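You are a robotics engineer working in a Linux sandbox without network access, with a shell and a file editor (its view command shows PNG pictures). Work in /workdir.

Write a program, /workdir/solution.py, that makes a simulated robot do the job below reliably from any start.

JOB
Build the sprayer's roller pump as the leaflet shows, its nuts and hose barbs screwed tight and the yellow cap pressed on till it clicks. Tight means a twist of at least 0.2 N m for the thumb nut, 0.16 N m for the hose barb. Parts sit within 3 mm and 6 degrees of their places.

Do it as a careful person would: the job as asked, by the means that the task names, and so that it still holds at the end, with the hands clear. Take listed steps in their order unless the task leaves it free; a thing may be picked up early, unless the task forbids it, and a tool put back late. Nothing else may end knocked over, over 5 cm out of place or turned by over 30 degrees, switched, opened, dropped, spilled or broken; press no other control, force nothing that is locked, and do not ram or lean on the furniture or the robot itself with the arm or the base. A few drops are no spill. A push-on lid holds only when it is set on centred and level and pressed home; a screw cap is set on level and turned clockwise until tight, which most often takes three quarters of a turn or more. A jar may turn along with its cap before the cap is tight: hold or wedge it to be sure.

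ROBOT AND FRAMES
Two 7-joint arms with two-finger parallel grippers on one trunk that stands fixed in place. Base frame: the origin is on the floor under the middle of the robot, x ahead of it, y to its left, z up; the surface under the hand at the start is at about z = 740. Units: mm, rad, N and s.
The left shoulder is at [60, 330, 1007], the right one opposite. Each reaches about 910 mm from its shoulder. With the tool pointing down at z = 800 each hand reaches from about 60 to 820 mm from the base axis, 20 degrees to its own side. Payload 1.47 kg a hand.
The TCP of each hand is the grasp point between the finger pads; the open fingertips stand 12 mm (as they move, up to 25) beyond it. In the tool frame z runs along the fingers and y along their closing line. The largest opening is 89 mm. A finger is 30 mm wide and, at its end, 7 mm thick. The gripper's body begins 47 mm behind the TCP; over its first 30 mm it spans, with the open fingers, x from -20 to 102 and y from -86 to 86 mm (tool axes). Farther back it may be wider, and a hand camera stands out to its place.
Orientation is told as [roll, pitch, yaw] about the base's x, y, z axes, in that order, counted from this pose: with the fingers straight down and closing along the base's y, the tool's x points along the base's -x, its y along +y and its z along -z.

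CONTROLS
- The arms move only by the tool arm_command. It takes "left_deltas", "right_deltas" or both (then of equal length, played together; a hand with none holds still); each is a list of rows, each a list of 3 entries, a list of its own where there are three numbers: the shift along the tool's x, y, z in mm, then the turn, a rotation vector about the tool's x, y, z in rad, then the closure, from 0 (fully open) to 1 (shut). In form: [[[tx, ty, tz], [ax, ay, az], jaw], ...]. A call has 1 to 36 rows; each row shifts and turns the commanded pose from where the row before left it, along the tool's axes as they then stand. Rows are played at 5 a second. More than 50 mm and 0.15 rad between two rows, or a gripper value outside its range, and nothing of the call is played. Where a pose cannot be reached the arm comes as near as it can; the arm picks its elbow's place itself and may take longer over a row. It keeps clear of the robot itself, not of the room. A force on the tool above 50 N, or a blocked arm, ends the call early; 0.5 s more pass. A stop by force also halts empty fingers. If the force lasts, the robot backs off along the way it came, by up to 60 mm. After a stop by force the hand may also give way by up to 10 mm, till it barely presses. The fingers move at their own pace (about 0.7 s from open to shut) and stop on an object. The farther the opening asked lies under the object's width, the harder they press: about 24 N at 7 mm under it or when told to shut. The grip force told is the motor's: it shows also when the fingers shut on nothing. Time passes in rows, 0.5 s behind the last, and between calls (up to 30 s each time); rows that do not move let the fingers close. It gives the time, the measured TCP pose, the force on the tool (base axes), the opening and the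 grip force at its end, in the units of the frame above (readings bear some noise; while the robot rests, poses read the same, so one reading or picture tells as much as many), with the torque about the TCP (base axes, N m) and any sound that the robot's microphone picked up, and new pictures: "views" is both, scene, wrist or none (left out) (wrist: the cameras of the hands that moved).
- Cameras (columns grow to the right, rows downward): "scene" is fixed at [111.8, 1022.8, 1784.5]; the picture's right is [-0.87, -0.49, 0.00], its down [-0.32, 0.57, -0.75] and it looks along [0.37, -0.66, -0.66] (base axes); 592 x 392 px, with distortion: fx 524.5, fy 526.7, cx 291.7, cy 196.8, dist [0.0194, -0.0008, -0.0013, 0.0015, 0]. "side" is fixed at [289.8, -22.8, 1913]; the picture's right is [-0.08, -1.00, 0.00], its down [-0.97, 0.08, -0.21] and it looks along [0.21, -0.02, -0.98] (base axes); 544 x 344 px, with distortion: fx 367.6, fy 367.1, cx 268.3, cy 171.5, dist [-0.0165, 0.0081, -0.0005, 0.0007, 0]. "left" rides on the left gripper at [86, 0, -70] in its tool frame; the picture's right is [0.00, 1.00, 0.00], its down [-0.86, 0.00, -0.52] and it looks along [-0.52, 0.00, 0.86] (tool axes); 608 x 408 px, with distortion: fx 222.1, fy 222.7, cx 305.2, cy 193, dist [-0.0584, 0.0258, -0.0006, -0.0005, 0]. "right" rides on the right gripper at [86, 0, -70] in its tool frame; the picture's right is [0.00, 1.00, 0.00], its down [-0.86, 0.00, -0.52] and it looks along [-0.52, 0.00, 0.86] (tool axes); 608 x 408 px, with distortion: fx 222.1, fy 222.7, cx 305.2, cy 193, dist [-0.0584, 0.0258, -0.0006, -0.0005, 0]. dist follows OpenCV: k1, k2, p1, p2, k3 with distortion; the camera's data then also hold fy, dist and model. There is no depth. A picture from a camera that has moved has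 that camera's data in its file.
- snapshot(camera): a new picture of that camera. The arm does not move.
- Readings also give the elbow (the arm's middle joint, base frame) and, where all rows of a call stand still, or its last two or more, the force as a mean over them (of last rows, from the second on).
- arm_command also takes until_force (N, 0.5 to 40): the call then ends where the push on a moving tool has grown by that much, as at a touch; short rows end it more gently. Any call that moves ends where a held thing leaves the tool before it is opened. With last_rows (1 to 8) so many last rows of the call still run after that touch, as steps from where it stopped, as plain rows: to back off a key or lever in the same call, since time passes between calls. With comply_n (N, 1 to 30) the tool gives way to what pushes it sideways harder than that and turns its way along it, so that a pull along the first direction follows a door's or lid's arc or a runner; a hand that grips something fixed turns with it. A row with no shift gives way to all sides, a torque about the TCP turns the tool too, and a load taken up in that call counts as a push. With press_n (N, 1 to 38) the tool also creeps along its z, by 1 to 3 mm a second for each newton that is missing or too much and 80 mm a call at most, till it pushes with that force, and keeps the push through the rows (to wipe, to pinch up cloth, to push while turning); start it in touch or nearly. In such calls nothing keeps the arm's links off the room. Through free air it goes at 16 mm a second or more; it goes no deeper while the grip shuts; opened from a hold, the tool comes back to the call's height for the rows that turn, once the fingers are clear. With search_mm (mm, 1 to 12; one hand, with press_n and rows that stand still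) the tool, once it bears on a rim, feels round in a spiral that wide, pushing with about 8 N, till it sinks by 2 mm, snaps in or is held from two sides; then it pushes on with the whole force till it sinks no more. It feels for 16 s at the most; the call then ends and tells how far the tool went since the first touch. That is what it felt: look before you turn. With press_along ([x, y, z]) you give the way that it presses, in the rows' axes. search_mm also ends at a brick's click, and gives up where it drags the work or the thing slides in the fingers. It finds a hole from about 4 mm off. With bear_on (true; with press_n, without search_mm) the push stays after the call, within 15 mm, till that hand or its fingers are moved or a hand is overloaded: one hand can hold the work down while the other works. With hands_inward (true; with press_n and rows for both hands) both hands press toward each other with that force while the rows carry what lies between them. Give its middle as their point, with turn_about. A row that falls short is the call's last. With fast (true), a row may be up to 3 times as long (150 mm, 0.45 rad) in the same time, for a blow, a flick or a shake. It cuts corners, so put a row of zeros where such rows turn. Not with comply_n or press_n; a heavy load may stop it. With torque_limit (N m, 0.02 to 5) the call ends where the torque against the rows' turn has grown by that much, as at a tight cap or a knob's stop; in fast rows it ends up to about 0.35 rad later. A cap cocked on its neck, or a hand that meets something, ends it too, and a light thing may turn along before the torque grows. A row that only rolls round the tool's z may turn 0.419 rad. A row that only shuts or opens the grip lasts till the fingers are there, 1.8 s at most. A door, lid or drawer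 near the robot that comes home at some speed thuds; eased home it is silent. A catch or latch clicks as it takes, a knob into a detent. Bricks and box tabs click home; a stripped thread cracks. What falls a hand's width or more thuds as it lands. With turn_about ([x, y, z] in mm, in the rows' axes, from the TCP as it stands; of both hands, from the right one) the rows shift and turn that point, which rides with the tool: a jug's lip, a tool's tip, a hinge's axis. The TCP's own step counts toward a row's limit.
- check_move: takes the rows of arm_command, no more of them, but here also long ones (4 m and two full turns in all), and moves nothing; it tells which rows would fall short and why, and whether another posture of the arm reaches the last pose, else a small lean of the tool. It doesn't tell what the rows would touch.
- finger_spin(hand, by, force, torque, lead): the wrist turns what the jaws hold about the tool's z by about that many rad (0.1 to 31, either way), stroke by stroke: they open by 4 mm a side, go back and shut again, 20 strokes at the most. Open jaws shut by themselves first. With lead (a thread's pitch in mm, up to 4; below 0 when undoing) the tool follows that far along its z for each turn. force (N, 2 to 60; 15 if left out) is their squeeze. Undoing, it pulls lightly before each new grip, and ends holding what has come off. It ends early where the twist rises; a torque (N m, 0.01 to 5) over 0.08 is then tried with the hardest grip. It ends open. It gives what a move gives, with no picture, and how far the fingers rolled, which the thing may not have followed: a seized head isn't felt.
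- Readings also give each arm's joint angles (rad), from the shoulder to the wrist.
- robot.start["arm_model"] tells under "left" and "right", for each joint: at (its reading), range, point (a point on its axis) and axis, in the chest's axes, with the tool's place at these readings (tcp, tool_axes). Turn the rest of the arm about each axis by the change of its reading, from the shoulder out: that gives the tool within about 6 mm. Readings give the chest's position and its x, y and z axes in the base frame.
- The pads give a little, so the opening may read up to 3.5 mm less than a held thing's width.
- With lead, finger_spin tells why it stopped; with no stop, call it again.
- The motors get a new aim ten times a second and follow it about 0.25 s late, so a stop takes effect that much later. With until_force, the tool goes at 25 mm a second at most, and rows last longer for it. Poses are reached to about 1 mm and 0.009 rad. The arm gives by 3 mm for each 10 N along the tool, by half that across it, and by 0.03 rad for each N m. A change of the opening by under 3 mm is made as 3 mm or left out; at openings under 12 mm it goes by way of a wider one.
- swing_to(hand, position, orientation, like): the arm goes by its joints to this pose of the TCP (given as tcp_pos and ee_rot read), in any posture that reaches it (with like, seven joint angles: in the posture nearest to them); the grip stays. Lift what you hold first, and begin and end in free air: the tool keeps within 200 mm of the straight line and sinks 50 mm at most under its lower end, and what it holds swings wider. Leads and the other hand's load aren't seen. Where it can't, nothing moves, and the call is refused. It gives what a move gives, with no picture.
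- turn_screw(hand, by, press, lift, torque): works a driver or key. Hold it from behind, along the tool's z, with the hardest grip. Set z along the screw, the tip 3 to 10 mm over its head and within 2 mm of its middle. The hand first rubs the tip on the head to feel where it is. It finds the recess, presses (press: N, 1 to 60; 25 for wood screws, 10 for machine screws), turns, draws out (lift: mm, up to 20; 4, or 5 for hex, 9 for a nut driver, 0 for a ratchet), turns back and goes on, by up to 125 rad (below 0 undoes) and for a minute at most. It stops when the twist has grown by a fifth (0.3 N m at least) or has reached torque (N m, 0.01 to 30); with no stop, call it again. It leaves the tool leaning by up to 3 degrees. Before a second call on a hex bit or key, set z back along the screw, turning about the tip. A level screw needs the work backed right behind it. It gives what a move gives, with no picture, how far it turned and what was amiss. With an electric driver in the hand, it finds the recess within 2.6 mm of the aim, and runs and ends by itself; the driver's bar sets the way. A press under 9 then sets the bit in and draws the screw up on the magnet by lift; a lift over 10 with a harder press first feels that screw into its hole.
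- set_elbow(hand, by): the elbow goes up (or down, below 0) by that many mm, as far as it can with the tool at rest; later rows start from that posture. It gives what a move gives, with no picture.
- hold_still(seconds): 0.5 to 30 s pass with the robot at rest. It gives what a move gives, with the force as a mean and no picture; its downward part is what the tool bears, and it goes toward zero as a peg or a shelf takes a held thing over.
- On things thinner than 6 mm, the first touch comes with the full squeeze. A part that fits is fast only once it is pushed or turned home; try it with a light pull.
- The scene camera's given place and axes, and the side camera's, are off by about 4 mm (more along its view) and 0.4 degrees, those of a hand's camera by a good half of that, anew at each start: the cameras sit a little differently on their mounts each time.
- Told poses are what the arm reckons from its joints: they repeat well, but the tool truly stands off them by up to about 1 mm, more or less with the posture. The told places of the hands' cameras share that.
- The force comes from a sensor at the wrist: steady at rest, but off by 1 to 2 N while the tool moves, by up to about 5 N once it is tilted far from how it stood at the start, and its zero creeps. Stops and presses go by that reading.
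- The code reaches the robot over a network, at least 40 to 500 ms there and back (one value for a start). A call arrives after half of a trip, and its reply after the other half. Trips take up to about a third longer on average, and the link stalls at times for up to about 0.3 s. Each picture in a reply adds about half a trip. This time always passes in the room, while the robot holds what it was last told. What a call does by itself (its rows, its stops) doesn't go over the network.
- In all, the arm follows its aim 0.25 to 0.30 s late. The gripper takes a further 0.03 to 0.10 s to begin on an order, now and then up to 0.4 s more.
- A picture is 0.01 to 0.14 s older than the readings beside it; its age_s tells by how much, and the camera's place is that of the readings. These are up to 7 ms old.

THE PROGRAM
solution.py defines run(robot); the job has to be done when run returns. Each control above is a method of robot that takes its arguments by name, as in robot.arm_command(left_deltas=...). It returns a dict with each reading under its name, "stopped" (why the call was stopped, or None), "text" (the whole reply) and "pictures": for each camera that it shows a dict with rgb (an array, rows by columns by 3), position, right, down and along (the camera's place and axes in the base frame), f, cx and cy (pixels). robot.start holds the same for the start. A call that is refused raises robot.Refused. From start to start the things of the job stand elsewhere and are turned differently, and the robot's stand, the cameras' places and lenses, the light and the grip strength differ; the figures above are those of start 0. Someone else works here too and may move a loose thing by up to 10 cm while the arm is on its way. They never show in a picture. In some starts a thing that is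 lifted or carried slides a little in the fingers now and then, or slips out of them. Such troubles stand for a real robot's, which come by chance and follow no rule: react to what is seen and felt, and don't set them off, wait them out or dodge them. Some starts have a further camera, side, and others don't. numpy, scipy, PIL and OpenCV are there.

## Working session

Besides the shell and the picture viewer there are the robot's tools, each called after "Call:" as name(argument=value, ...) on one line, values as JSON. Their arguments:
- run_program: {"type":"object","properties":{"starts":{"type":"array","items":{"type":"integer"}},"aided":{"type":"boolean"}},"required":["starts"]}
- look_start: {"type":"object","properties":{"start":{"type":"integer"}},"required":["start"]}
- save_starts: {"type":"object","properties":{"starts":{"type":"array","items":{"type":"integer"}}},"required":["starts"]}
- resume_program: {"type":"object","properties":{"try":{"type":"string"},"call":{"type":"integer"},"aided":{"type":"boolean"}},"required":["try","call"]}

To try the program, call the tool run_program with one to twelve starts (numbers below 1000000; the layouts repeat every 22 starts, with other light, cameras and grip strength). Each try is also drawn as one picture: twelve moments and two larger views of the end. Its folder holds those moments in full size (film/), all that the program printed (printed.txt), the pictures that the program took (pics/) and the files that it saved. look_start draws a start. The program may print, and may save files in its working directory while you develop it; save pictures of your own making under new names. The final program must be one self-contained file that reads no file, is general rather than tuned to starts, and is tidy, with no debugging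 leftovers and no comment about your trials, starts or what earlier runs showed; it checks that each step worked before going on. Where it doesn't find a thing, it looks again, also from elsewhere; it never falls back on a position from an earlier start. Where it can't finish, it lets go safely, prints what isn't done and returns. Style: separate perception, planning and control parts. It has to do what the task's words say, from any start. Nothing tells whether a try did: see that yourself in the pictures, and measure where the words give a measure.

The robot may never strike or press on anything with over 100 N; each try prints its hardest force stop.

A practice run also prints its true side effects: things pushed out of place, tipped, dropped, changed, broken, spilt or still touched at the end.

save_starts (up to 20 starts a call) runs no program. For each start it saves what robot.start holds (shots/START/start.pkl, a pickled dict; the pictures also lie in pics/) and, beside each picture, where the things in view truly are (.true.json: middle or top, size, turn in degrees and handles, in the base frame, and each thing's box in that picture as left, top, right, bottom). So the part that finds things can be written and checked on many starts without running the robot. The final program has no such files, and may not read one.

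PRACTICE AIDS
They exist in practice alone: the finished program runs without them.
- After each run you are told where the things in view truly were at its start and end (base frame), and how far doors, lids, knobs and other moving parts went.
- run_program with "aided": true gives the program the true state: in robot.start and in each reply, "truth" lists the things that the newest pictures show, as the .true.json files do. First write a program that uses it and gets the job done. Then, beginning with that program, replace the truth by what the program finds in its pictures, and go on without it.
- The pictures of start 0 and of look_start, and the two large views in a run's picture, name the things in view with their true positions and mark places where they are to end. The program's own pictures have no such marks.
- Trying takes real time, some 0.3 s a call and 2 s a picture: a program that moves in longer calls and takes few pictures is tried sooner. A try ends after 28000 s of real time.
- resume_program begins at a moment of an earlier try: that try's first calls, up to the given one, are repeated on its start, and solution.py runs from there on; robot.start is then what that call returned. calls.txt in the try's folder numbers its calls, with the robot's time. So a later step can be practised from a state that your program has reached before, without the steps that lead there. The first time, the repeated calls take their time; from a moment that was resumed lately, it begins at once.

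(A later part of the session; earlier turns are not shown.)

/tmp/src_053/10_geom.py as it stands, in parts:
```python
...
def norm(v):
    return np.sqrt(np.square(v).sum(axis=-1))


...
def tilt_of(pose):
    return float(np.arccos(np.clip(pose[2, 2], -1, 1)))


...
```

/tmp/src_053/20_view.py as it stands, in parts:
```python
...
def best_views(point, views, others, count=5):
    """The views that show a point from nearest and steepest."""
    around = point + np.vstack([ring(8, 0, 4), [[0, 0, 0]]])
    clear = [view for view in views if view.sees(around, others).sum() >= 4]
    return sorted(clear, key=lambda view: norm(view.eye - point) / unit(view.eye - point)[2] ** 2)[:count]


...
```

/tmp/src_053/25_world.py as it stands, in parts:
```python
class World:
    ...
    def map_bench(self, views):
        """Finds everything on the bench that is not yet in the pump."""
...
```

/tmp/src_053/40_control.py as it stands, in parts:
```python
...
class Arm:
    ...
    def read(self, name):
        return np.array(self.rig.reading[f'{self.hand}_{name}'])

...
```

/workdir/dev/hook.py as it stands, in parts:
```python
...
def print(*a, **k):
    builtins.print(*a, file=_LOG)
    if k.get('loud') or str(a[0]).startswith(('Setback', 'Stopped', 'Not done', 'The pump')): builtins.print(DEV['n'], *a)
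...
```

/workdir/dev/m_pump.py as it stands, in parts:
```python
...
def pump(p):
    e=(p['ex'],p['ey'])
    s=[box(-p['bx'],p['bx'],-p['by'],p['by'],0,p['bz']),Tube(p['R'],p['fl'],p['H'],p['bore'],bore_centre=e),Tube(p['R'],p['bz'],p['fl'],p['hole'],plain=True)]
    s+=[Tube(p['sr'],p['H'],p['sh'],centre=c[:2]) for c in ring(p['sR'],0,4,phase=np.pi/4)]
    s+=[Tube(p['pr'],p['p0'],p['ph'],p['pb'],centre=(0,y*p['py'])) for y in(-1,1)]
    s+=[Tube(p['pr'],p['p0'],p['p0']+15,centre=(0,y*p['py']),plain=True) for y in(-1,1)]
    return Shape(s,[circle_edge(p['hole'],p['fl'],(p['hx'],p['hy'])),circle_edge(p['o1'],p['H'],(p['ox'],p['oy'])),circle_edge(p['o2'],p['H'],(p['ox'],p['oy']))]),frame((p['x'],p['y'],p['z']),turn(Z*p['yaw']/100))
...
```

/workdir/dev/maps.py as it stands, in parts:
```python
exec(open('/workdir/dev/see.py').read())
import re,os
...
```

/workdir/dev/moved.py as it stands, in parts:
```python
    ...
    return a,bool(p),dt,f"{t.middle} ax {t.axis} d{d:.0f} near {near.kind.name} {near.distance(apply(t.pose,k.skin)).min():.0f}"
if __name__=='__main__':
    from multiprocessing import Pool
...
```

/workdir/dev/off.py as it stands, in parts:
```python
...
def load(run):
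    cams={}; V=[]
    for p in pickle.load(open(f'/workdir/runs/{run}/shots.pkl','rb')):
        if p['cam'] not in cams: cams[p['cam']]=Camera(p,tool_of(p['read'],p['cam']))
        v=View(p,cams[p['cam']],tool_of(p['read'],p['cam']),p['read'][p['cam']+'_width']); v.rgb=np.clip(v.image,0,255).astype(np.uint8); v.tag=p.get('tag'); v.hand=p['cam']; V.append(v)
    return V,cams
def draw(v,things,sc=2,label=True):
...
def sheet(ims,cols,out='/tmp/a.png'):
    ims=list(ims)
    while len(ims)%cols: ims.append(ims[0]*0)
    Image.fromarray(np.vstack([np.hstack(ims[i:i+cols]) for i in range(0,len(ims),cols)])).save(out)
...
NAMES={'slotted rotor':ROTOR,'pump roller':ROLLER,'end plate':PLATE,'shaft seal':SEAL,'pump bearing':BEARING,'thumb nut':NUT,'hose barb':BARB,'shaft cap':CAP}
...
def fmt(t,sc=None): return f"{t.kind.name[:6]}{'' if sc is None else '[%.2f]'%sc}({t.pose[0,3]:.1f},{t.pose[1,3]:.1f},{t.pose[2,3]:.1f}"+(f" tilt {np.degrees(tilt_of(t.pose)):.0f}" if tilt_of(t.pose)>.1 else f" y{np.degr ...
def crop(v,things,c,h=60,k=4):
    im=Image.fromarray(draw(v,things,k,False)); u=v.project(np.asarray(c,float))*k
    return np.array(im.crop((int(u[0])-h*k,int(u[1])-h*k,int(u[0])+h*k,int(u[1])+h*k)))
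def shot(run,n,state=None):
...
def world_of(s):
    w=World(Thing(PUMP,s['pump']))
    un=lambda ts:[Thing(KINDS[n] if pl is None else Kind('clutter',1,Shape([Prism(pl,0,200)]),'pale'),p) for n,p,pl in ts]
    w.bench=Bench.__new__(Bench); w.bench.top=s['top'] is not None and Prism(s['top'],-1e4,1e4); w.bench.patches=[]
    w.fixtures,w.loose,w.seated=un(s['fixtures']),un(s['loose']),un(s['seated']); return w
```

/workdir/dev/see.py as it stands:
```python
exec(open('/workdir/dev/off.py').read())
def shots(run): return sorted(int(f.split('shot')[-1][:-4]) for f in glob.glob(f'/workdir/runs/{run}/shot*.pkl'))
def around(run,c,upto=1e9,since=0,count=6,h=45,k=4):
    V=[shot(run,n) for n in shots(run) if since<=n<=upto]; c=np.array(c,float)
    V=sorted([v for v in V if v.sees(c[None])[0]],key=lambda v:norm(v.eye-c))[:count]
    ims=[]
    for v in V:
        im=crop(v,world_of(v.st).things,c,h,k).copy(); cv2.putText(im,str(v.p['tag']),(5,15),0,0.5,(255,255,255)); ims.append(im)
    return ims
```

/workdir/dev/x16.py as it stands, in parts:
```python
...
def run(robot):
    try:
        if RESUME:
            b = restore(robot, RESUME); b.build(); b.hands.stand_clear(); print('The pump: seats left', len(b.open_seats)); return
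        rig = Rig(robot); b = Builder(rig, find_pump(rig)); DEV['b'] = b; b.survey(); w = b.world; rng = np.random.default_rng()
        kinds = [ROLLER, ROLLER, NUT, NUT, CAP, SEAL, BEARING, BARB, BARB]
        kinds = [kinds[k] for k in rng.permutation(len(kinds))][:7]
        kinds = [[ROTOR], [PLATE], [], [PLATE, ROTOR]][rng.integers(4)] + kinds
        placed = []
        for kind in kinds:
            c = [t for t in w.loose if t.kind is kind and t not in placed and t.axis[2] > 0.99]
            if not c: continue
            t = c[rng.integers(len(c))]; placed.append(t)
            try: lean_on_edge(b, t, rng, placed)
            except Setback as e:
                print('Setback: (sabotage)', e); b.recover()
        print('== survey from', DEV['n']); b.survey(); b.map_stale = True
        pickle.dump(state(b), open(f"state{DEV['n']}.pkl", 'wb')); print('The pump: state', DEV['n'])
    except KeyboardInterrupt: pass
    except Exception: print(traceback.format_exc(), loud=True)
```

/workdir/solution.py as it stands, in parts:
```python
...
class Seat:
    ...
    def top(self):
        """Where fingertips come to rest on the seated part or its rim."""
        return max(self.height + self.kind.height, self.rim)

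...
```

Call:
run_program(starts=[0,3,5,6,8,10], aided=true)

```text
start 0: the program ran to its end; ended at 289 s after 165 calls; force stops 0; side effects: none; picture: runs/057_start0/film.png
truly, at the start (base frame, mm): slotted rotor middle [764.0, 334.0, 795.0], turned -160.0 degrees; pump roller middle [766.0, -271.0, 762.0], turned 100.0 degrees; pump roller middle [391.0, 24.0, 762.0], turned 70.0 degrees; pump roller middle [747.0, -327.0, 762.0], turned 88.0 degrees; pump roller middle [728.0, -378.0, 762.0], turned 104.0 degrees; pump roller middle [503.0, -284.0, 749.0], turned -82.0 degrees; pump roller middle [750.0, 21.0, 762.0], turned -135.0 degrees; pump roller middle [461.0, -340.0, 762.0], turned 64.0 degrees; pump roller middle [407.0, -143.0, 762.0], turned -173.0 degrees; end plate middle [582.0, 442.0, 752.0], turned -137.0 degrees; shaft seal middle [677.0, 303.0, 744.0], turned -121.0 degrees; pump bearing middle [664.0, 230.0, 745.0], turned -25.0 degrees; thumb nut middle [671.0, -230.0, 751.0], turned -23.0 degrees; thumb nut middle [608.0, -427.0, 751.0], turned 79.0 degrees; thumb nut middle [469.0, -132.0, 751.0], turned 97.0 degrees; thumb nut middle [837.0, -335.0, 751.0], turned -83.0 degrees
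truly, at the end (base frame, mm): slotted rotor middle [730.0, 45.0, 793.0], turned 167.0 degrees; pump roller middle [766.0, -271.0, 762.0], turned 100.0 degrees; pump roller middle [391.0, 24.0, 762.0], turned 70.0 degrees; pump roller middle [747.0, -327.0, 762.0], turned 88.0 degrees; pump roller middle [508.0, 152.0, 749.0], turned 127.0 degrees; pump roller middle [503.0, -284.0, 749.0], turned -82.0 degrees; pump roller middle [769.0, 5.0, 750.0], turned -129.0 degrees; pump roller middle [461.0, -340.0, 762.0], turned 64.0 degrees; pump roller middle [622.0, 141.0, 756.0], turned 36.0 degrees; end plate middle [583.0, 436.0, 752.0], turned -138.0 degrees; shaft seal middle [680.0, 302.0, 744.0], turned -149.0 degrees; pump bearing middle [588.0, -145.0, 751.0], turned -109.0 degrees; thumb nut middle [671.0, -230.0, 751.0], turned -23.0 degrees; thumb nut middle [608.0, -427.0, 751.0], turned 79.0 degrees; thumb nut middle [469.0, -132.0, 751.0], turned 97.0 degrees; thumb nut middle [837.0, -335.0, 751.0], turned -83.0 degrees
51 Setback: (sabotage) the left arm did not get there: stopped in row 4 (left hand): the held thing left the tool; the commanded pose is now the measured one
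63 Setback: (sabotage) the left arm did not get there: stopped (left hand): the held thing left the tool; the commanded pose is now the measured one
88 Setback: (sabotage) the left arm did not get there: stopped in row 3 (left hand): the held thing left the tool; the commanded pose is now the measured one
165 The pump: state 165

start 3: the program ran to its end; ended at 324 s after 173 calls; force stops 0; side effects: none; picture: runs/057_start3/film.png
truly, at the start (base frame, mm): slotted rotor middle [429.0, 292.0, 792.0], turned -167.0 degrees; pump roller middle [657.0, -178.0, 762.0], turned 48.0 degrees; pump roller middle [709.0, -231.0, 762.0], turned -75.0 degrees; pump roller middle [414.0, -67.0, 762.0], turned -100.0 degrees; pump roller middle [632.0, -301.0, 762.0], turned 96.0 degrees; pump roller middle [474.0, -191.0, 762.0], turned 129.0 degrees; pump roller middle [433.0, -300.0, 762.0], turned -5.0 degrees; pump roller middle [883.0, -169.0, 762.0], turned 3.0 degrees; pump roller middle [734.0, 4.0, 762.0], turned 45.0 degrees; end plate middle [654.0, 487.0, 752.0], turned -153.0 degrees; shaft seal middle [675.0, 242.0, 744.0], turned 23.0 degrees; pump bearing middle [532.0, 275.0, 745.0], turned -84.0 degrees; thumb nut middle [652.0, -252.0, 751.0], turned -61.0 degrees; thumb nut middle [383.0, -194.0, 751.0], turned -34.0 degrees; thumb nut middle [744.0, -292.0, 751.0], turned 25.0 degrees; thumb nut middle [737.0, -171.0, 751.0], turned -177.0 degrees
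truly, at the end (base frame, mm): slotted rotor middle [429.0, 292.0, 792.0], turned -167.0 degrees; pump roller middle [657.0, -178.0, 762.0], turned 48.0 degrees; pump roller middle [709.0, -231.0, 762.0], turned -75.0 degrees; pump roller middle [414.0, -67.0, 762.0], turned -100.0 degrees; pump roller middle [632.0, -301.0, 762.0], turned 96.0 degrees; pump roller middle [351.0, 111.0, 750.0], turned -122.0 degrees; pump roller middle [433.0, -300.0, 762.0], turned -5.0 degrees; pump roller middle [883.0, -169.0, 762.0], turned 3.0 degrees; pump roller middle [734.0, 4.0, 762.0], turned 45.0 degrees; end plate middle [654.0, 487.0, 752.0], turned -153.0 degrees; shaft seal middle [683.0, 77.0, 751.0], turned 37.0 degrees; pump bearing middle [531.0, 277.0, 745.0], turned -83.0 degrees; thumb nut middle [652.0, -252.0, 751.0], turned -61.0 degrees; thumb nut middle [383.0, -194.0, 751.0], turned -34.0 degrees; thumb nut middle [565.0, -95.0, 756.0], turned -59.0 degrees; thumb nut middle [467.0, -62.0, 751.0], turned 40.0 degrees
82 Setback: (sabotage) the left arm did not get there: stopped in row 5 (left hand): the held thing left the tool; the commanded pose is now the measured one
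173 The pump: state 173

start 5: the program ran to its end; ended at 335 s after 183 calls; force stops 0; side effects: none; picture: runs/057_start5/film.png
truly, at the start (base frame, mm): slotted rotor middle [653.0, 356.0, 792.0], turned 26.0 degrees; pump roller middle [728.0, -15.0, 762.0], turned 168.0 degrees; pump roller middle [644.0, -215.0, 762.0], turned -131.0 degrees; pump roller middle [444.0, 87.0, 762.0], turned 51.0 degrees; pump roller middle [424.0, -153.0, 762.0], turned -25.0 degrees; pump roller middle [482.0, -248.0, 762.0], turned 4.0 degrees; pump roller middle [663.0, -61.0, 762.0], turned -106.0 degrees; pump roller middle [711.0, 157.0, 762.0], turned 21.0 degrees; pump roller middle [647.0, -131.0, 762.0], turned 47.0 degrees; end plate middle [615.0, 554.0, 752.0], turned 59.0 degrees; shaft seal middle [367.0, 237.0, 744.0], turned 64.0 degrees; pump bearing middle [733.0, 299.0, 745.0], turned -23.0 degrees; thumb nut middle [314.0, -26.0, 751.0], turned -34.0 degrees; thumb nut middle [413.0, -7.0, 751.0], turned -82.0 degrees; thumb nut middle [823.0, -225.0, 751.0], turned -18.0 degrees; thumb nut middle [767.0, -303.0, 751.0], turned 163.0 degrees
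truly, at the end (base frame, mm): 
51 Setback: (sabotage) the left arm did not get there: stopped in row 4 (left hand): the held thing left the tool; the commanded pose is now the measured one
183 The pump: state 183

start 6: the program ran to its end; ended at 275 s after 133 calls; force stops 0; side effects: none; picture: runs/057_start6/film.png
truly, at the start (base frame, mm): slotted rotor middle [374.0, 275.0, 795.0], turned 172.0 degrees; pump roller middle [679.0, -72.0, 762.0], turned 151.0 degrees; pump roller middle [481.0, -46.0, 762.0], turned -151.0 degrees; pump roller middle [643.0, -237.0, 762.0], turned -68.0 degrees; pump roller middle [777.0, -270.0, 762.0], turned 32.0 degrees; pump roller middle [474.0, 249.0, 762.0], turned -99.0 degrees; pump roller middle [753.0, 186.0, 762.0], turned -41.0 degrees; pump roller middle [788.0, -149.0, 762.0], turned -12.0 degrees; pump roller middle [729.0, 113.0, 762.0], turned 42.0 degrees; end plate middle [582.0, 611.0, 752.0], turned 66.0 degrees; shaft seal middle [816.0, 524.0, 744.0], turned 32.0 degrees; pump bearing middle [911.0, 455.0, 745.0], turned 77.0 degrees; thumb nut middle [749.0, -98.0, 751.0], turned 93.0 degrees; thumb nut middle [595.0, -215.0, 751.0], turned -128.0 degrees; thumb nut middle [690.0, -10.0, 751.0], turned 96.0 degrees; thumb nut middle [656.0, -146.0, 751.0], turned 133.0 degrees
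truly, at the end (base frame, mm): slotted rotor middle [493.0, -167.0, 793.0], turned 142.0 degrees; pump roller middle [679.0, -72.0, 762.0], turned 151.0 degrees; pump roller middle [506.0, 286.0, 754.0], turned 78.0 degrees; pump roller middle [643.0, -237.0, 762.0], turned -68.0 degrees; pump roller middle [777.0, -270.0, 762.0], turned 32.0 degrees; pump roller middle [474.0, 249.0, 762.0], turned -99.0 degrees; pump roller middle [753.0, 186.0, 762.0], turned -41.0 degrees; pump roller middle [788.0, -149.0, 762.0], turned -12.0 degrees; pump roller middle [729.0, 113.0, 762.0], turned 42.0 degrees; end plate middle [459.0, 430.0, 766.0], turned 56.0 degrees; shaft seal middle [816.0, 524.0, 744.0], turned 32.0 degrees; pump bearing middle [911.0, 455.0, 745.0], turned 77.0 degrees; thumb nut middle [749.0, -98.0, 751.0], turned 93.0 degrees; thumb nut middle [595.0, -215.0, 751.0], turned -128.0 degrees; thumb nut middle [690.0, -10.0, 751.0], turned 96.0 degrees; thumb nut middle [656.0, -146.0, 751.0], turned 133.0 degrees
74 Setback: (sabotage) the cap is not where it was
133 The pump: state 133

start 8: the program ran to its end; ended at 269 s after 142 calls; force stops 0; side effects: none; picture: runs/057_start8/film.png
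truly, at the start (base frame, mm): slotted rotor middle [384.0, 197.0, 795.0], turned -128.0 degrees; pump roller middle [485.0, 49.0, 762.0], turned -53.0 degrees; pump roller middle [848.0, -21.0, 762.0], turned 105.0 degrees; pump roller middle [764.0, -97.0, 762.0], turned 133.0 degrees; pump roller middle [655.0, -66.0, 762.0], turned 179.0 degrees; pump roller middle [691.0, 303.0, 762.0], turned 80.0 degrees; pump roller middle [418.0, -20.0, 762.0], turned 72.0 degrees; pump roller middle [378.0, -14.0, 762.0], turned 35.0 degrees; pump roller middle [407.0, -145.0, 762.0], turned -165.0 degrees; end plate middle [540.0, 624.0, 752.0], turned -156.0 degrees; shaft seal middle [481.0, 273.0, 744.0], turned 167.0 degrees; pump bearing middle [808.0, 578.0, 745.0], turned 89.0 degrees; thumb nut middle [722.0, 177.0, 751.0], turned 178.0 degrees; thumb nut middle [558.0, -235.0, 751.0], turned -94.0 degrees; thumb nut middle [784.0, -28.0, 751.0], turned 0.0 degrees; thumb nut middle [489.0, 115.0, 751.0], turned 149.0 degrees
truly, at the end (base frame, mm): slotted rotor middle [459.0, 411.0, 793.0], turned -118.0 degrees; pump roller middle [485.0, 49.0, 762.0], turned -53.0 degrees; pump roller middle [848.0, -21.0, 762.0], turned 105.0 degrees; pump roller middle [764.0, -97.0, 762.0], turned 133.0 degrees; pump roller middle [655.0, -66.0, 762.0], turned 179.0 degrees; pump roller middle [691.0, 303.0, 762.0], turned 80.0 degrees; pump roller middle [418.0, -20.0, 762.0], turned 72.0 degrees; pump roller middle [378.0, -14.0, 762.0], turned 35.0 degrees; pump roller middle [407.0, -145.0, 762.0], turned -165.0 degrees; end plate middle [540.0, 624.0, 752.0], turned -156.0 degrees; shaft seal middle [516.0, 239.0, 751.0], turned -153.0 degrees; pump bearing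 middle [808.0, 578.0, 745.0], turned 89.0 degrees; thumb nut middle [722.0, 177.0, 751.0], turned 178.0 degrees; thumb nut middle [521.0, -22.0, 767.0], turned -80.0 degrees; thumb nut middle [784.0, -28.0, 751.0], turned 0.0 degrees; thumb nut middle [489.0, 115.0, 751.0], turned 149.0 degrees
142 The pump: state 142

start 10: the program ran to its end; ended at 289 s after 142 calls; force stops 0; side effects: none; picture: runs/057_start10/film.png
truly, at the start (base frame, mm): slotted rotor middle [450.0, 224.0, 792.0], turned 135.0 degrees; pump roller middle [484.0, -70.0, 762.0], turned 21.0 degrees; pump roller middle [482.0, -265.0, 762.0], turned 146.0 degrees; pump roller middle [466.0, 94.0, 762.0], turned 22.0 degrees; pump roller middle [757.0, -130.0, 762.0], turned -173.0 degrees; pump roller middle [794.0, -252.0, 762.0], turned 72.0 degrees; pump roller middle [642.0, -327.0, 762.0], turned 150.0 degrees; pump roller middle [761.0, -77.0, 762.0], turned 83.0 degrees; pump roller middle [443.0, -161.0, 762.0], turned -103.0 degrees; end plate middle [497.0, 403.0, 752.0], turned -73.0 degrees; shaft seal middle [891.0, 258.0, 744.0], turned 123.0 degrees; pump bearing middle [727.0, 192.0, 745.0], turned 43.0 degrees; thumb nut middle [750.0, -440.0, 751.0], turned -116.0 degrees; thumb nut middle [717.0, -275.0, 751.0], turned 83.0 degrees; thumb nut middle [739.0, -386.0, 751.0], turned 21.0 degrees; thumb nut middle [713.0, -180.0, 751.0], turned 164.0 degrees
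truly, at the end (base frame, mm): slotted rotor middle [450.0, 224.0, 792.0], turned 135.0 degrees; pump roller middle [484.0, -70.0, 762.0], turned 21.0 degrees; pump roller middle [482.0, -265.0, 762.0], turned 146.0 degrees; pump roller middle [466.0, 94.0, 762.0], turned 22.0 degrees; pump roller middle [757.0, -130.0, 762.0], turned -173.0 degrees; pump roller middle [794.0, -252.0, 762.0], turned 72.0 degrees; pump roller middle [642.0, -327.0, 762.0], turned 150.0 degrees; pump roller middle [761.0, -77.0, 762.0], turned 83.0 degrees; pump roller middle [443.0, -161.0, 762.0], turned -103.0 degrees; end plate middle [614.0, 188.0, 769.0], turned -104.0 degrees; shaft seal middle [891.0, 258.0, 744.0], turned 123.0 degrees; pump bearing middle [511.0, 74.0, 751.0], turned -13.0 degrees; thumb nut middle [750.0, -440.0, 751.0], turned -116.0 degrees; thumb nut middle [717.0, -275.0, 751.0], turned 83.0 degrees; thumb nut middle [492.0, -116.0, 752.0], turned -164.0 degrees; thumb nut middle [713.0, -180.0, 751.0], turned 164.0 degrees
142 The pump: state 142
```

```bash
cd /workdir && cat > dev/askew.py <<'E'
exec(open('/workdir/dev/see.py').read())
def last_survey(run):
    a=int([l for l in open(f'/workdir/runs/{run}/log.txt') if l.startswith('== survey from')][-1].split()[-1])
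    V=[shot(run,n) for n in shots(run) if n>a]; T=[]
    for v in V:
        for t in v.p['truth'] or []:
            if t['name'] in NAMES and not any(o['name']==t['name'] and norm(np.subtract(o['centre'],t['centre']))<6 for o in T): T.append(t)
    w=world_of(V[-1].st); return V[:20],T,w
def report(run,V,T,w,every=False):
    out=[]
    for t in T:
        k=NAMES[t['name']]; m=min((x for x in w.loose if x.kind is k),key=lambda x:norm(x.middle-t['centre']),default=None)
        e=norm(m.middle-t['centre']) if m else 999
        tl=t['tilt']; odd=min(abs(tl-np.degrees(x)) for x in list(k.tilts)+([np.pi-x for x in k.tilts] if k.two_ended else []))>4
        d=m and min(abs(np.degrees(tilt_of(m.pose))-x) for x in ([tl,180-tl] if k.two_ended else [tl]))
        bad=e>3 or d>5
        if bad or odd: out.append((t,m if e<40 else None)); print(run,'BAD' if bad else 'ok ',k.name,np.array(t['centre']),'tilt',tl,'->',m and e<40 and fmt(m),'e%.1f'%e)
    for m in w.loose:
        if not any(NAMES[t['name']] is m.kind and norm(m.middle-t['centre'])<25 for t in T): print(run,'FALSE',fmt(m))
    return out
if __name__=='__main__':
  ims=[]
  for run in sys.argv[1:]:
    V,T,w=last_survey(run); t0=time.time(); w.map_bench(V); print(run,'map %.0fs'%(time.time()-t0),[f.kind.name for f in w.fixtures],'doubt',[fmt(t) for t in w.doubtful])
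    for t,m in report(run,V,T,w):
        c=np.array(t['centre']); W=best_views(c+5*Z,V,[w.pump],1)
        if W:
            h=40 if NAMES[t['name']].shape.reach<50 else 80
            im=cv2.resize(crop(W[0],[m] if m else [],c,h,3),(200,200)); cv2.putText(im,f"{run[2:3]}/{run[9:]} {t['name'][-6:]} {t['tilt']:.0f}",(3,14),0,0.45,(255,255,0)); ims.append(im)
  sheet(ims,6,'/tmp/a%s.png'%sys.argv[1])
E
(python dev/askew.py 057_start0 057_start3 057_start5 > /tmp/o1 2>&1 & python dev/askew.py 057_start6 057_start8 057_start10 > /tmp/o2 2>&1; wait); cat /tmp/o1 /tmp/o2
python -c "
import cv2,numpy as np
cv2.imwrite('/tmp/a.png',np.vstack([cv2.imread('/tmp/a057_start0.png'),cv2.imread('/tmp/a057_start6.png')]))"
```

```text
057_start0 map 134s ['leaflet', 'rack', 'block', 'clutter', 'clutter'] doubt ['roller(927.9,-463.0,749.5 tilt 90)', 'roller(568.4,97.0,757.4 tilt 90)', 'roller(569.6,-105.5,757.5 tilt 90)', 'roller(550.7,262.5,749.5 tilt 90)', 'roller(533.0,80.9,757.5 tilt 90)', 'hose b(581.5,90.3,764.1 tilt 97)', 'seal(566.7,-83.7,748.0)']
057_start0 BAD roller [622. 141. 756.] tilt 70 -> roller(617.7,165.3,757.3 tilt 89) e3.1
057_start0 BAD bearing [ 588. -145.  751.] tilt 19 -> bearin(588.4,-145.5,740.3) e5.3
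057_start0 FALSE cap(454.1,-23.4,740.0)
057_start0 FALSE hose b(690.5,-51.4,756.4 tilt 98)
057_start0 FALSE hose b(729.3,-217.5,756.7 tilt 98)
057_start3 map 159s ['leaflet', 'rack', 'block', 'clutter', 'clutter', 'clutter'] doubt ['roller(559.6,-35.6,757.5 tilt 90)', 'cap(564.0,-95.4,761.5 tilt 180)', 'seal(673.0,78.4,765.1 tilt 89)', 'seal(952.1,-417.4,757.3 tilt 90)', 'hose b(665.4,90.7,748.0 y-11.0)', 'hose b(579.8,136.1,764.3 tilt 97)', 'hose b(654.3,-24.3,764.5 tilt 98)', 'hose b(680.7,69.7,739.9 y-14.6)', 'seal(965.5,-438.6,740.0)', 'hose b(562.4,-9.0,764.4 tilt 98)', 'hose b(629.1,141.5,764.2 tilt 97)']
057_start3 BAD seal [683.  77. 751.] tilt 25 -> None e999.0
057_start3 BAD thumb nut [565. -95. 756.] tilt 153 -> False e103.8
057_start3 FALSE cap(575.0,221.4,751.9 tilt 89)
057_start3 FALSE hose b(552.7,-343.5,756.5 tilt 98)
057_start3 FALSE hose b(434.7,37.2,758.0 tilt 99)
057_start5 map 192s ['leaflet', 'rack', 'block', 'clutter', 'clutter', 'clutter'] doubt ['bearin(943.4,692.4,740.0)', 'bearin(592.3,-118.2,755.0)', 'bearin(592.1,-159.9,755.0)', 'seal(570.9,-64.4,756.9 tilt 91)', 'hose b(578.0,12.4,764.2 tilt 97)', 'hose b(572.2,182.4,748.1 y-2.1)', 'seal(630.2,17.9,765.3 tilt 90)', 'hose b(566.4,-62.8,739.9 y-3.2)', 'hose b(654.7,29.4,764.3 tilt 97)']
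057_start5 FALSE rotor(629.4,357.9,741.9 tilt 25)
057_start5 FALSE end pl(614.2,554.7,739.9 y-29.6)
057_start5 FALSE roller(424.4,-151.4,739.4)
057_start5 FALSE roller(645.1,-214.1,739.6)
057_start5 FALSE roller(710.4,157.8,739.7)
057_start5 FALSE roller(482.2,-246.5,739.4)
057_start5 FALSE roller(444.1,88.3,739.8)
057_start5 FALSE roller(663.1,-59.7,739.9)
057_start5 FALSE roller(728.4,-13.5,740.1)
057_start5 FALSE roller(735.4,-35.6,749.5 tilt 90)
057_start5 FALSE cap(585.2,262.7,761.6 tilt 180)
057_start5 FALSE thumb (413.2,-5.9,740.6)
057_start5 FALSE thumb (549.2,453.6,763.7 tilt 180)
057_start5 FALSE thumb (824.3,-224.0,739.8)
057_start5 FALSE thumb (727.9,15.9,763.5 tilt 180)
057_start5 FALSE hose b(577.0,-330.6,755.7 tilt 97)
057_start5 FALSE hose b(490.4,-309.9,755.6 tilt 97)
057_start6 map 131s ['leaflet', 'rack', 'block', 'clutter', 'clutter', 'clutter', 'clutter'] doubt ['rotor(595.8,450.8,787.8 tilt 90)', 'end pl(457.0,432.0,740.7 y-31.1)', 'roller(584.5,390.6,764.3)', 'roller(911.3,854.9,749.5 tilt 90)', 'roller(489.5,483.7,773.8 tilt 91)', 'roller(521.3,434.0,773.6 tilt 89)', 'roller(564.8,99.3,757.2 tilt 90)', 'roller(565.2,298.9,757.2 tilt 90)', 'roller(941.8,-260.2,749.5 tilt 90)', 'bearin(583.0,389.3,781.7 tilt 89)', 'bearin(591.6,-16.2,754.9)', 'bearin(590.5,-61.5,755.0)', 'hose b(562.2,114.7,764.4 tilt 97)']
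057_start6 BAD roller [506. 286. 754.] tilt 76 -> roller(526.5,285.4,749.7 tilt 90) e4.7
057_start6 BAD end plate [459. 430. 766.] tilt 12 -> None e999.0
057_start6 FALSE cap(733.8,285.0,739.5)
057_start6 FALSE hose b(706.3,220.2,756.6 tilt 98)
057_start6 FALSE hose b(425.5,62.0,756.9 tilt 98)
057_start8 map 256s ['leaflet', 'rack', 'block', 'clutter', 'clutter', 'clutter'] doubt ['roller(532.1,300.5,757.4 tilt 90)', 'roller(537.8,132.6,757.4 tilt 90)', 'bearin(584.5,376.4,781.6 tilt 88)', 'bearin(529.7,14.1,754.9)', 'bearin(592.3,-15.3,754.8)', 'bearin(593.5,-56.8,754.7)', 'hose b(934.1,-364.5,756.1 tilt 97)', 'seal(520.2,235.5,748.1)', 'hose b(519.3,243.8,764.4 tilt 97)', 'hose b(530.6,234.0,748.1 y-1.5)', 'hose b(661.0,86.2,764.3 tilt 97)', 'seal(567.5,115.1,747.9)', 'hose b(635.0,125.4,747.9 y-6.5)', 'hose b(583.3,108.5,764.2 tilt 97)', 'hose b(650.0,274.9,764.4 tilt 98)', 'hose b(639.0,120.0,764.5 tilt 97)', 'hose b(654.3,306.1,764.4 tilt 97)']
057_start8 BAD seal [516. 239. 751.] tilt 24 -> None e999.0
057_start8 FALSE cap(544.9,53.5,761.6 tilt 180)
057_start8 FALSE hose b(669.7,33.4,756.2 tilt 97)
057_start8 FALSE hose b(438.4,89.5,756.6 tilt 97)
057_start10 map 100s ['leaflet', 'rack', 'clutter', 'clutter', 'clutter', 'clutter'] doubt ['rack(559.7,-258.9,755.0 y-0.2)', 'roller(568.1,99.8,757.5 tilt 90)', 'bearin(662.0,-111.9,748.0)', 'hose b(584.9,119.9,764.5 tilt 98)']
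057_start10 BAD end plate [614. 188. 769.] tilt 11 -> None e999.0
057_start10 BAD bearing [511.  74. 751.] tilt 19 -> bearin(510.3,73.9,741.0) e4.5
057_start10 FALSE cap(490.0,-150.8,751.8 tilt 90)
057_start10 FALSE hose b(614.1,-253.0,756.1 tilt 97)
057_start10 FALSE hose b(712.8,-25.4,756.3 tilt 97)
```

View /tmp/a.png

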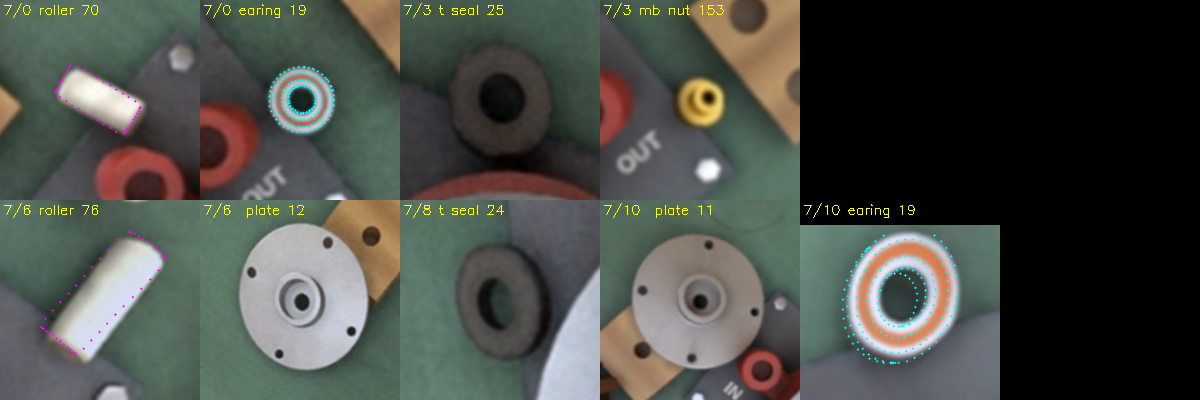

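```bash
cd /workdir && cat > /tmp/k1.py <<'E'
import os; os.environ['OMP_NUM_THREADS']='1'; os.environ['OPENBLAS_NUM_THREADS']='1'
__name__='x'
exec(open('/workdir/dev/askew.py').read())
cv2.setNumThreads(1)
for run in sys.argv[1:]:
    V,T,w=last_survey(run); t0=time.time(); w.map_bench(V); print(run,'map %.0fs'%(time.time()-t0))
    pk=lambda ts:[(t.kind.name,t.pose,t.kind.shape.solids[0].plan if t.kind.name=='clutter' else None) for t in ts]
    pickle.dump(dict(pump=w.pump.pose,top=w.bench.top.plan,seated=[],fixtures=pk(w.fixtures),loose=pk(w.loose),doubt=pk(w.doubtful)),open(f'/tmp/map{run}.pkl','wb'))
E
(python /tmp/k1.py 057_start0 057_start3 057_start5 > /tmp/o1 2>&1 & python /tmp/k1.py 057_start6 057_start8 057_start10 > /tmp/o2 2>&1; wait); cat /tmp/o1 /tmp/o2; sed -n 596,690p solution.py | head -5; sed -n '/^class Camera/,/^def in_the_way/p' src/20_view.py; for r in 0 3 5 6 8 10; do grep -h "^put\|^no place" runs/057_start$r/log.txt | tr '\n' ';'; echo; done
```

```text
057_start0 map 160s
057_start3 map 140s
057_start5 map 158s
057_start6 map 166s
057_start8 map 221s
057_start10 map 89s

class Camera:
    """A hand's camera: its pose in the tool frame, as told and as now known, and its last known colour balance."""

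    def __init__(self, picture, tool):
class Camera:
    """A hand's camera: its pose in the tool frame, as told and as now known, and its last known colour balance."""

    def __init__(self, picture, tool):
        axes = np.column_stack([picture['right'], picture['down'], picture['along']])
        self.told_mount = inverse(tool) @ frame(picture['position'], Rotation.from_matrix(axes).as_matrix())
        self.mount, self.gain = self.told_mount, np.ones(3)

    def balance(self, rgb):
        """Sets the gains that give the table its known colour, if enough of it shows."""
        pixels = rgb[::2, ::2].reshape(-1, 3) + 1.0
        pixels = pixels[pixels[:, 1] > 35]
        green = np.log(pixels[:, 1] / pixels[:, 0]) + 0.5 * np.log(pixels[:, 1] / pixels[:, 2])
        greenest = np.sort(green)[-1000:].min(initial=1)
        if greenest > 0.15:
            self.gain = TABLE_COLOUR / np.median(pixels[green > greenest - 0.15], axis=0)


class View:
    """One picture of a hand's camera, rid of its distortion."""

    def __init__(self, picture, camera, tool, width):
        self.camera, self.tool, self.width = camera, tool, width
        self.lens = np.array([[picture['f'], 0, picture['cx']], [0, picture['fy'], picture['cy']], [0, 0, 1]])
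        self.size = picture['rgb'].shape[1::-1]
        camera.balance(picture['rgb'])
        source, _ = cv2.initUndistortRectifyMap(self.lens, np.asarray(picture['dist'], float), None, self.lens,
                                                self.size, cv2.CV_32FC2)
        image = cv2.remap((picture['rgb'] * camera.gain).astype(np.float32), source, None, cv2.INTER_CUBIC)
        self.image = cv2.GaussianBlur(image, (0, 0), 0.6)
        self.inside = ((source > 0) & (source < np.subtract(self.size, 1))).all(axis=2)
        self.remount()

    def remount(self):
        """Takes over the camera's place on its mount as now known."""
        self.pose = self.tool @ self.camera.mount
        self.eye = self.pose[:3, 3]
        self.matrix = self.lens @ inverse(self.pose)[:3]
        covered = (~self.inside).astype(np.uint8)
        for solid in gripper(round(self.width)).solids[:6]:
            cv2.fillConvexPoly(covered, self.silhouette(apply(self.tool @ GRIPPER_IN_TOOL, solid.corners())), 1)
        covered[int(0.86 * self.size[1]):] = 1
        covered[0] = covered[:, 0] = covered[:, -1] = 1
        self.clear = cv2.dilate(covered, np.ones((7, 7), np.uint8)) == 0
        self.masks = {}

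    def project(self, points):
        seen = points @ self.matrix[:, :3].T + self.matrix[:, 3]
        return seen[..., :2] / np.maximum(seen[..., 2:], 1)

    def silhouette(self, points):
        return cv2.convexHull(self.project(points).round().clip(-5000, 5000).astype(np.int32))

    def places(self, points):
        """Where points fall in the flattened picture; points outside it fall on its border."""
        u, v, w = self.matrix[:, :3] @ points.reshape(-1, 3).T + self.matrix[:, 3:]
        w = np.maximum(w, 1)
        columns = np.minimum(np.maximum(u / w + 0.5, 0), self.size[0] - 1).astype(np.int32)
        rows = np.minimum(np.maximum(v / w + 0.5, 0), self.size[1] - 1).astype(np.int32)
        return (rows * self.size[0] + columns).reshape(points.shape[:-1])

    def rays(self, pixels):
        flat = (np.asarray(pixels, float) - self.lens[:2, 2]) / np.diag(self.lens)[:2]
        return unit(np.concatenate([flat, np.ones_like(flat[..., :1])], axis=-1)) @ self.pose[:3, :3].T

    def at_height(self, pixels, z):
        rays = self.rays(pixels)
        return self.eye + rays * (z - self.eye[2]) / np.minimum(rays[..., 2:], -0.05)

    def mask(self, colour):
        if colour not in self.masks:
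            r, g, b = cv2.split(np.maximum(self.image, 0) + 2)
            self.masks[colour] = COLOURS[colour](np.log(r / g), np.log(b / g), g / TABLE_COLOUR[1]) & self.clear
        return self.masks[colour]

    def sees(self, points, others=()):
        """Which points show in the picture, covered neither by the gripper nor by other things."""
        seen = self.clear.take(self.places(points))
        for other in others:
            if seen.any():
                seen[seen] = ~other.hides(points[seen], self.eye)
        return seen

    def nearest_edges(self, pixels, normals, span):
        """Offsets (px) along the normals to the picture's nearest strong edges, and the strengths of these."""
        offsets = np.arange(-round(2 * span) - 2, round(2 * span) + 3) / 2
        profile = 0
        for side in (-1, 0, 1):
            line = (pixels + side * normals[:, ::-1] * [-1, 1])[:, None] + normals[:, None] * offsets[:, None]
            profile = profile + cv2.remap(self.image, line.astype(np.float32), None, cv2.INTER_CUBIC) / 3
        slope = norm(profile[:, 2:] - profile[:, :-2])
        before, here, after = slope[:, :-2], slope[:, 1:-1], slope[:, 2:]
        offsets = offsets[2:-2]
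        merit = np.where((here > before) & (here >= after), np.sqrt(here) * np.exp(-(offsets / span) ** 2 / 0.72), 0)
        best = np.arange(len(pixels)), merit.argmax(axis=1)
        bend = np.minimum(before[best] - 2 * here[best] + after[best], -1e-6)
        fine = np.clip(0.25 * (before[best] - after[best]) / bend, -0.5, 0.5)
        in_shade = np.maximum(1, np.sqrt(200 / (norm(profile[:, 2:-2][best]) + 20)))
        return offsets[best[1]] + fine, np.where(merit[best] > 0, here[best] * in_shade, 0)


def in_the_way(thing, others, eye):
put pump body bearing(587.6,-137.0,749.0);put pump body roller(623.2,148.9,745.9 tilt 32);put pump body roller(540.5,144.1,745.9 tilt 32);no place for thumb nut;
put rack thumb nut(573.4,-119.2,777.3 tilt 26);put pump body thumb nut(519.1,-58.6,759.0 tilt 27);put pump body cap(610.3,188.6,760.1 tilt 29);put block roller(416.1,181.2,770.3 tilt 32);put pump body seal(681.2,77.3,749.0);
put pump body thumb nut(681.3,20.4,749.0);put rack seal(570.5,-67.0,756.0);put rack bearing(509.9,-164.3,756.0);put rack roller(631.8,-130.6,746.0 tilt 32);put block cap(550.0,300.9,800.2 tilt 31);put block thumb nut(556.7,401.8,765.3);
put block end plate(459.2,427.9,765.3 y-37.2);put rack rotor(530.1,-166.1,758.2 tilt 17);no place for seal;no place for bearing;put pump body roller(509.9,292.6,745.9 tilt 32);no place for roller;
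put block rotor(469.6,413.7,767.5 tilt 17);put rack thumb nut(513.0,-24.4,787.7 tilt 31);put rack cap(545.2,30.1,756.0);no place for bearing;put pump body seal(517.5,239.6,749.0);no place for thumb nut;
put block end plate(610.6,186.0,765.3 y-12.5);no place for roller;put rack cap(508.6,-213.4,756.0);no place for roller;put pump body thumb nut(510.8,-112.6,777.4 tilt 32);put pump body bearing(518.7,74.4,749.0);
```

```bash
cd /workdir && cat > /tmp/k2.py <<'E'
__name__='x'
exec(open('/workdir/dev/askew.py').read())
V,T,w=last_survey('057_start5'); print([v.p['truth'] and len(v.p['truth']) for v in V])
w=world_of(pickle.load(open('/tmp/map057_start5.pkl','rb')))
sheet([draw(v,w.things,1) for v in best_views(np.array([560,-120,750.]),V,[],4)],2)
E
python /tmp/k2.py
```

```text
[[], [], [], [], [], [], [], [], [], [], [], [], [], [], [], [], [], [], [], []]
```

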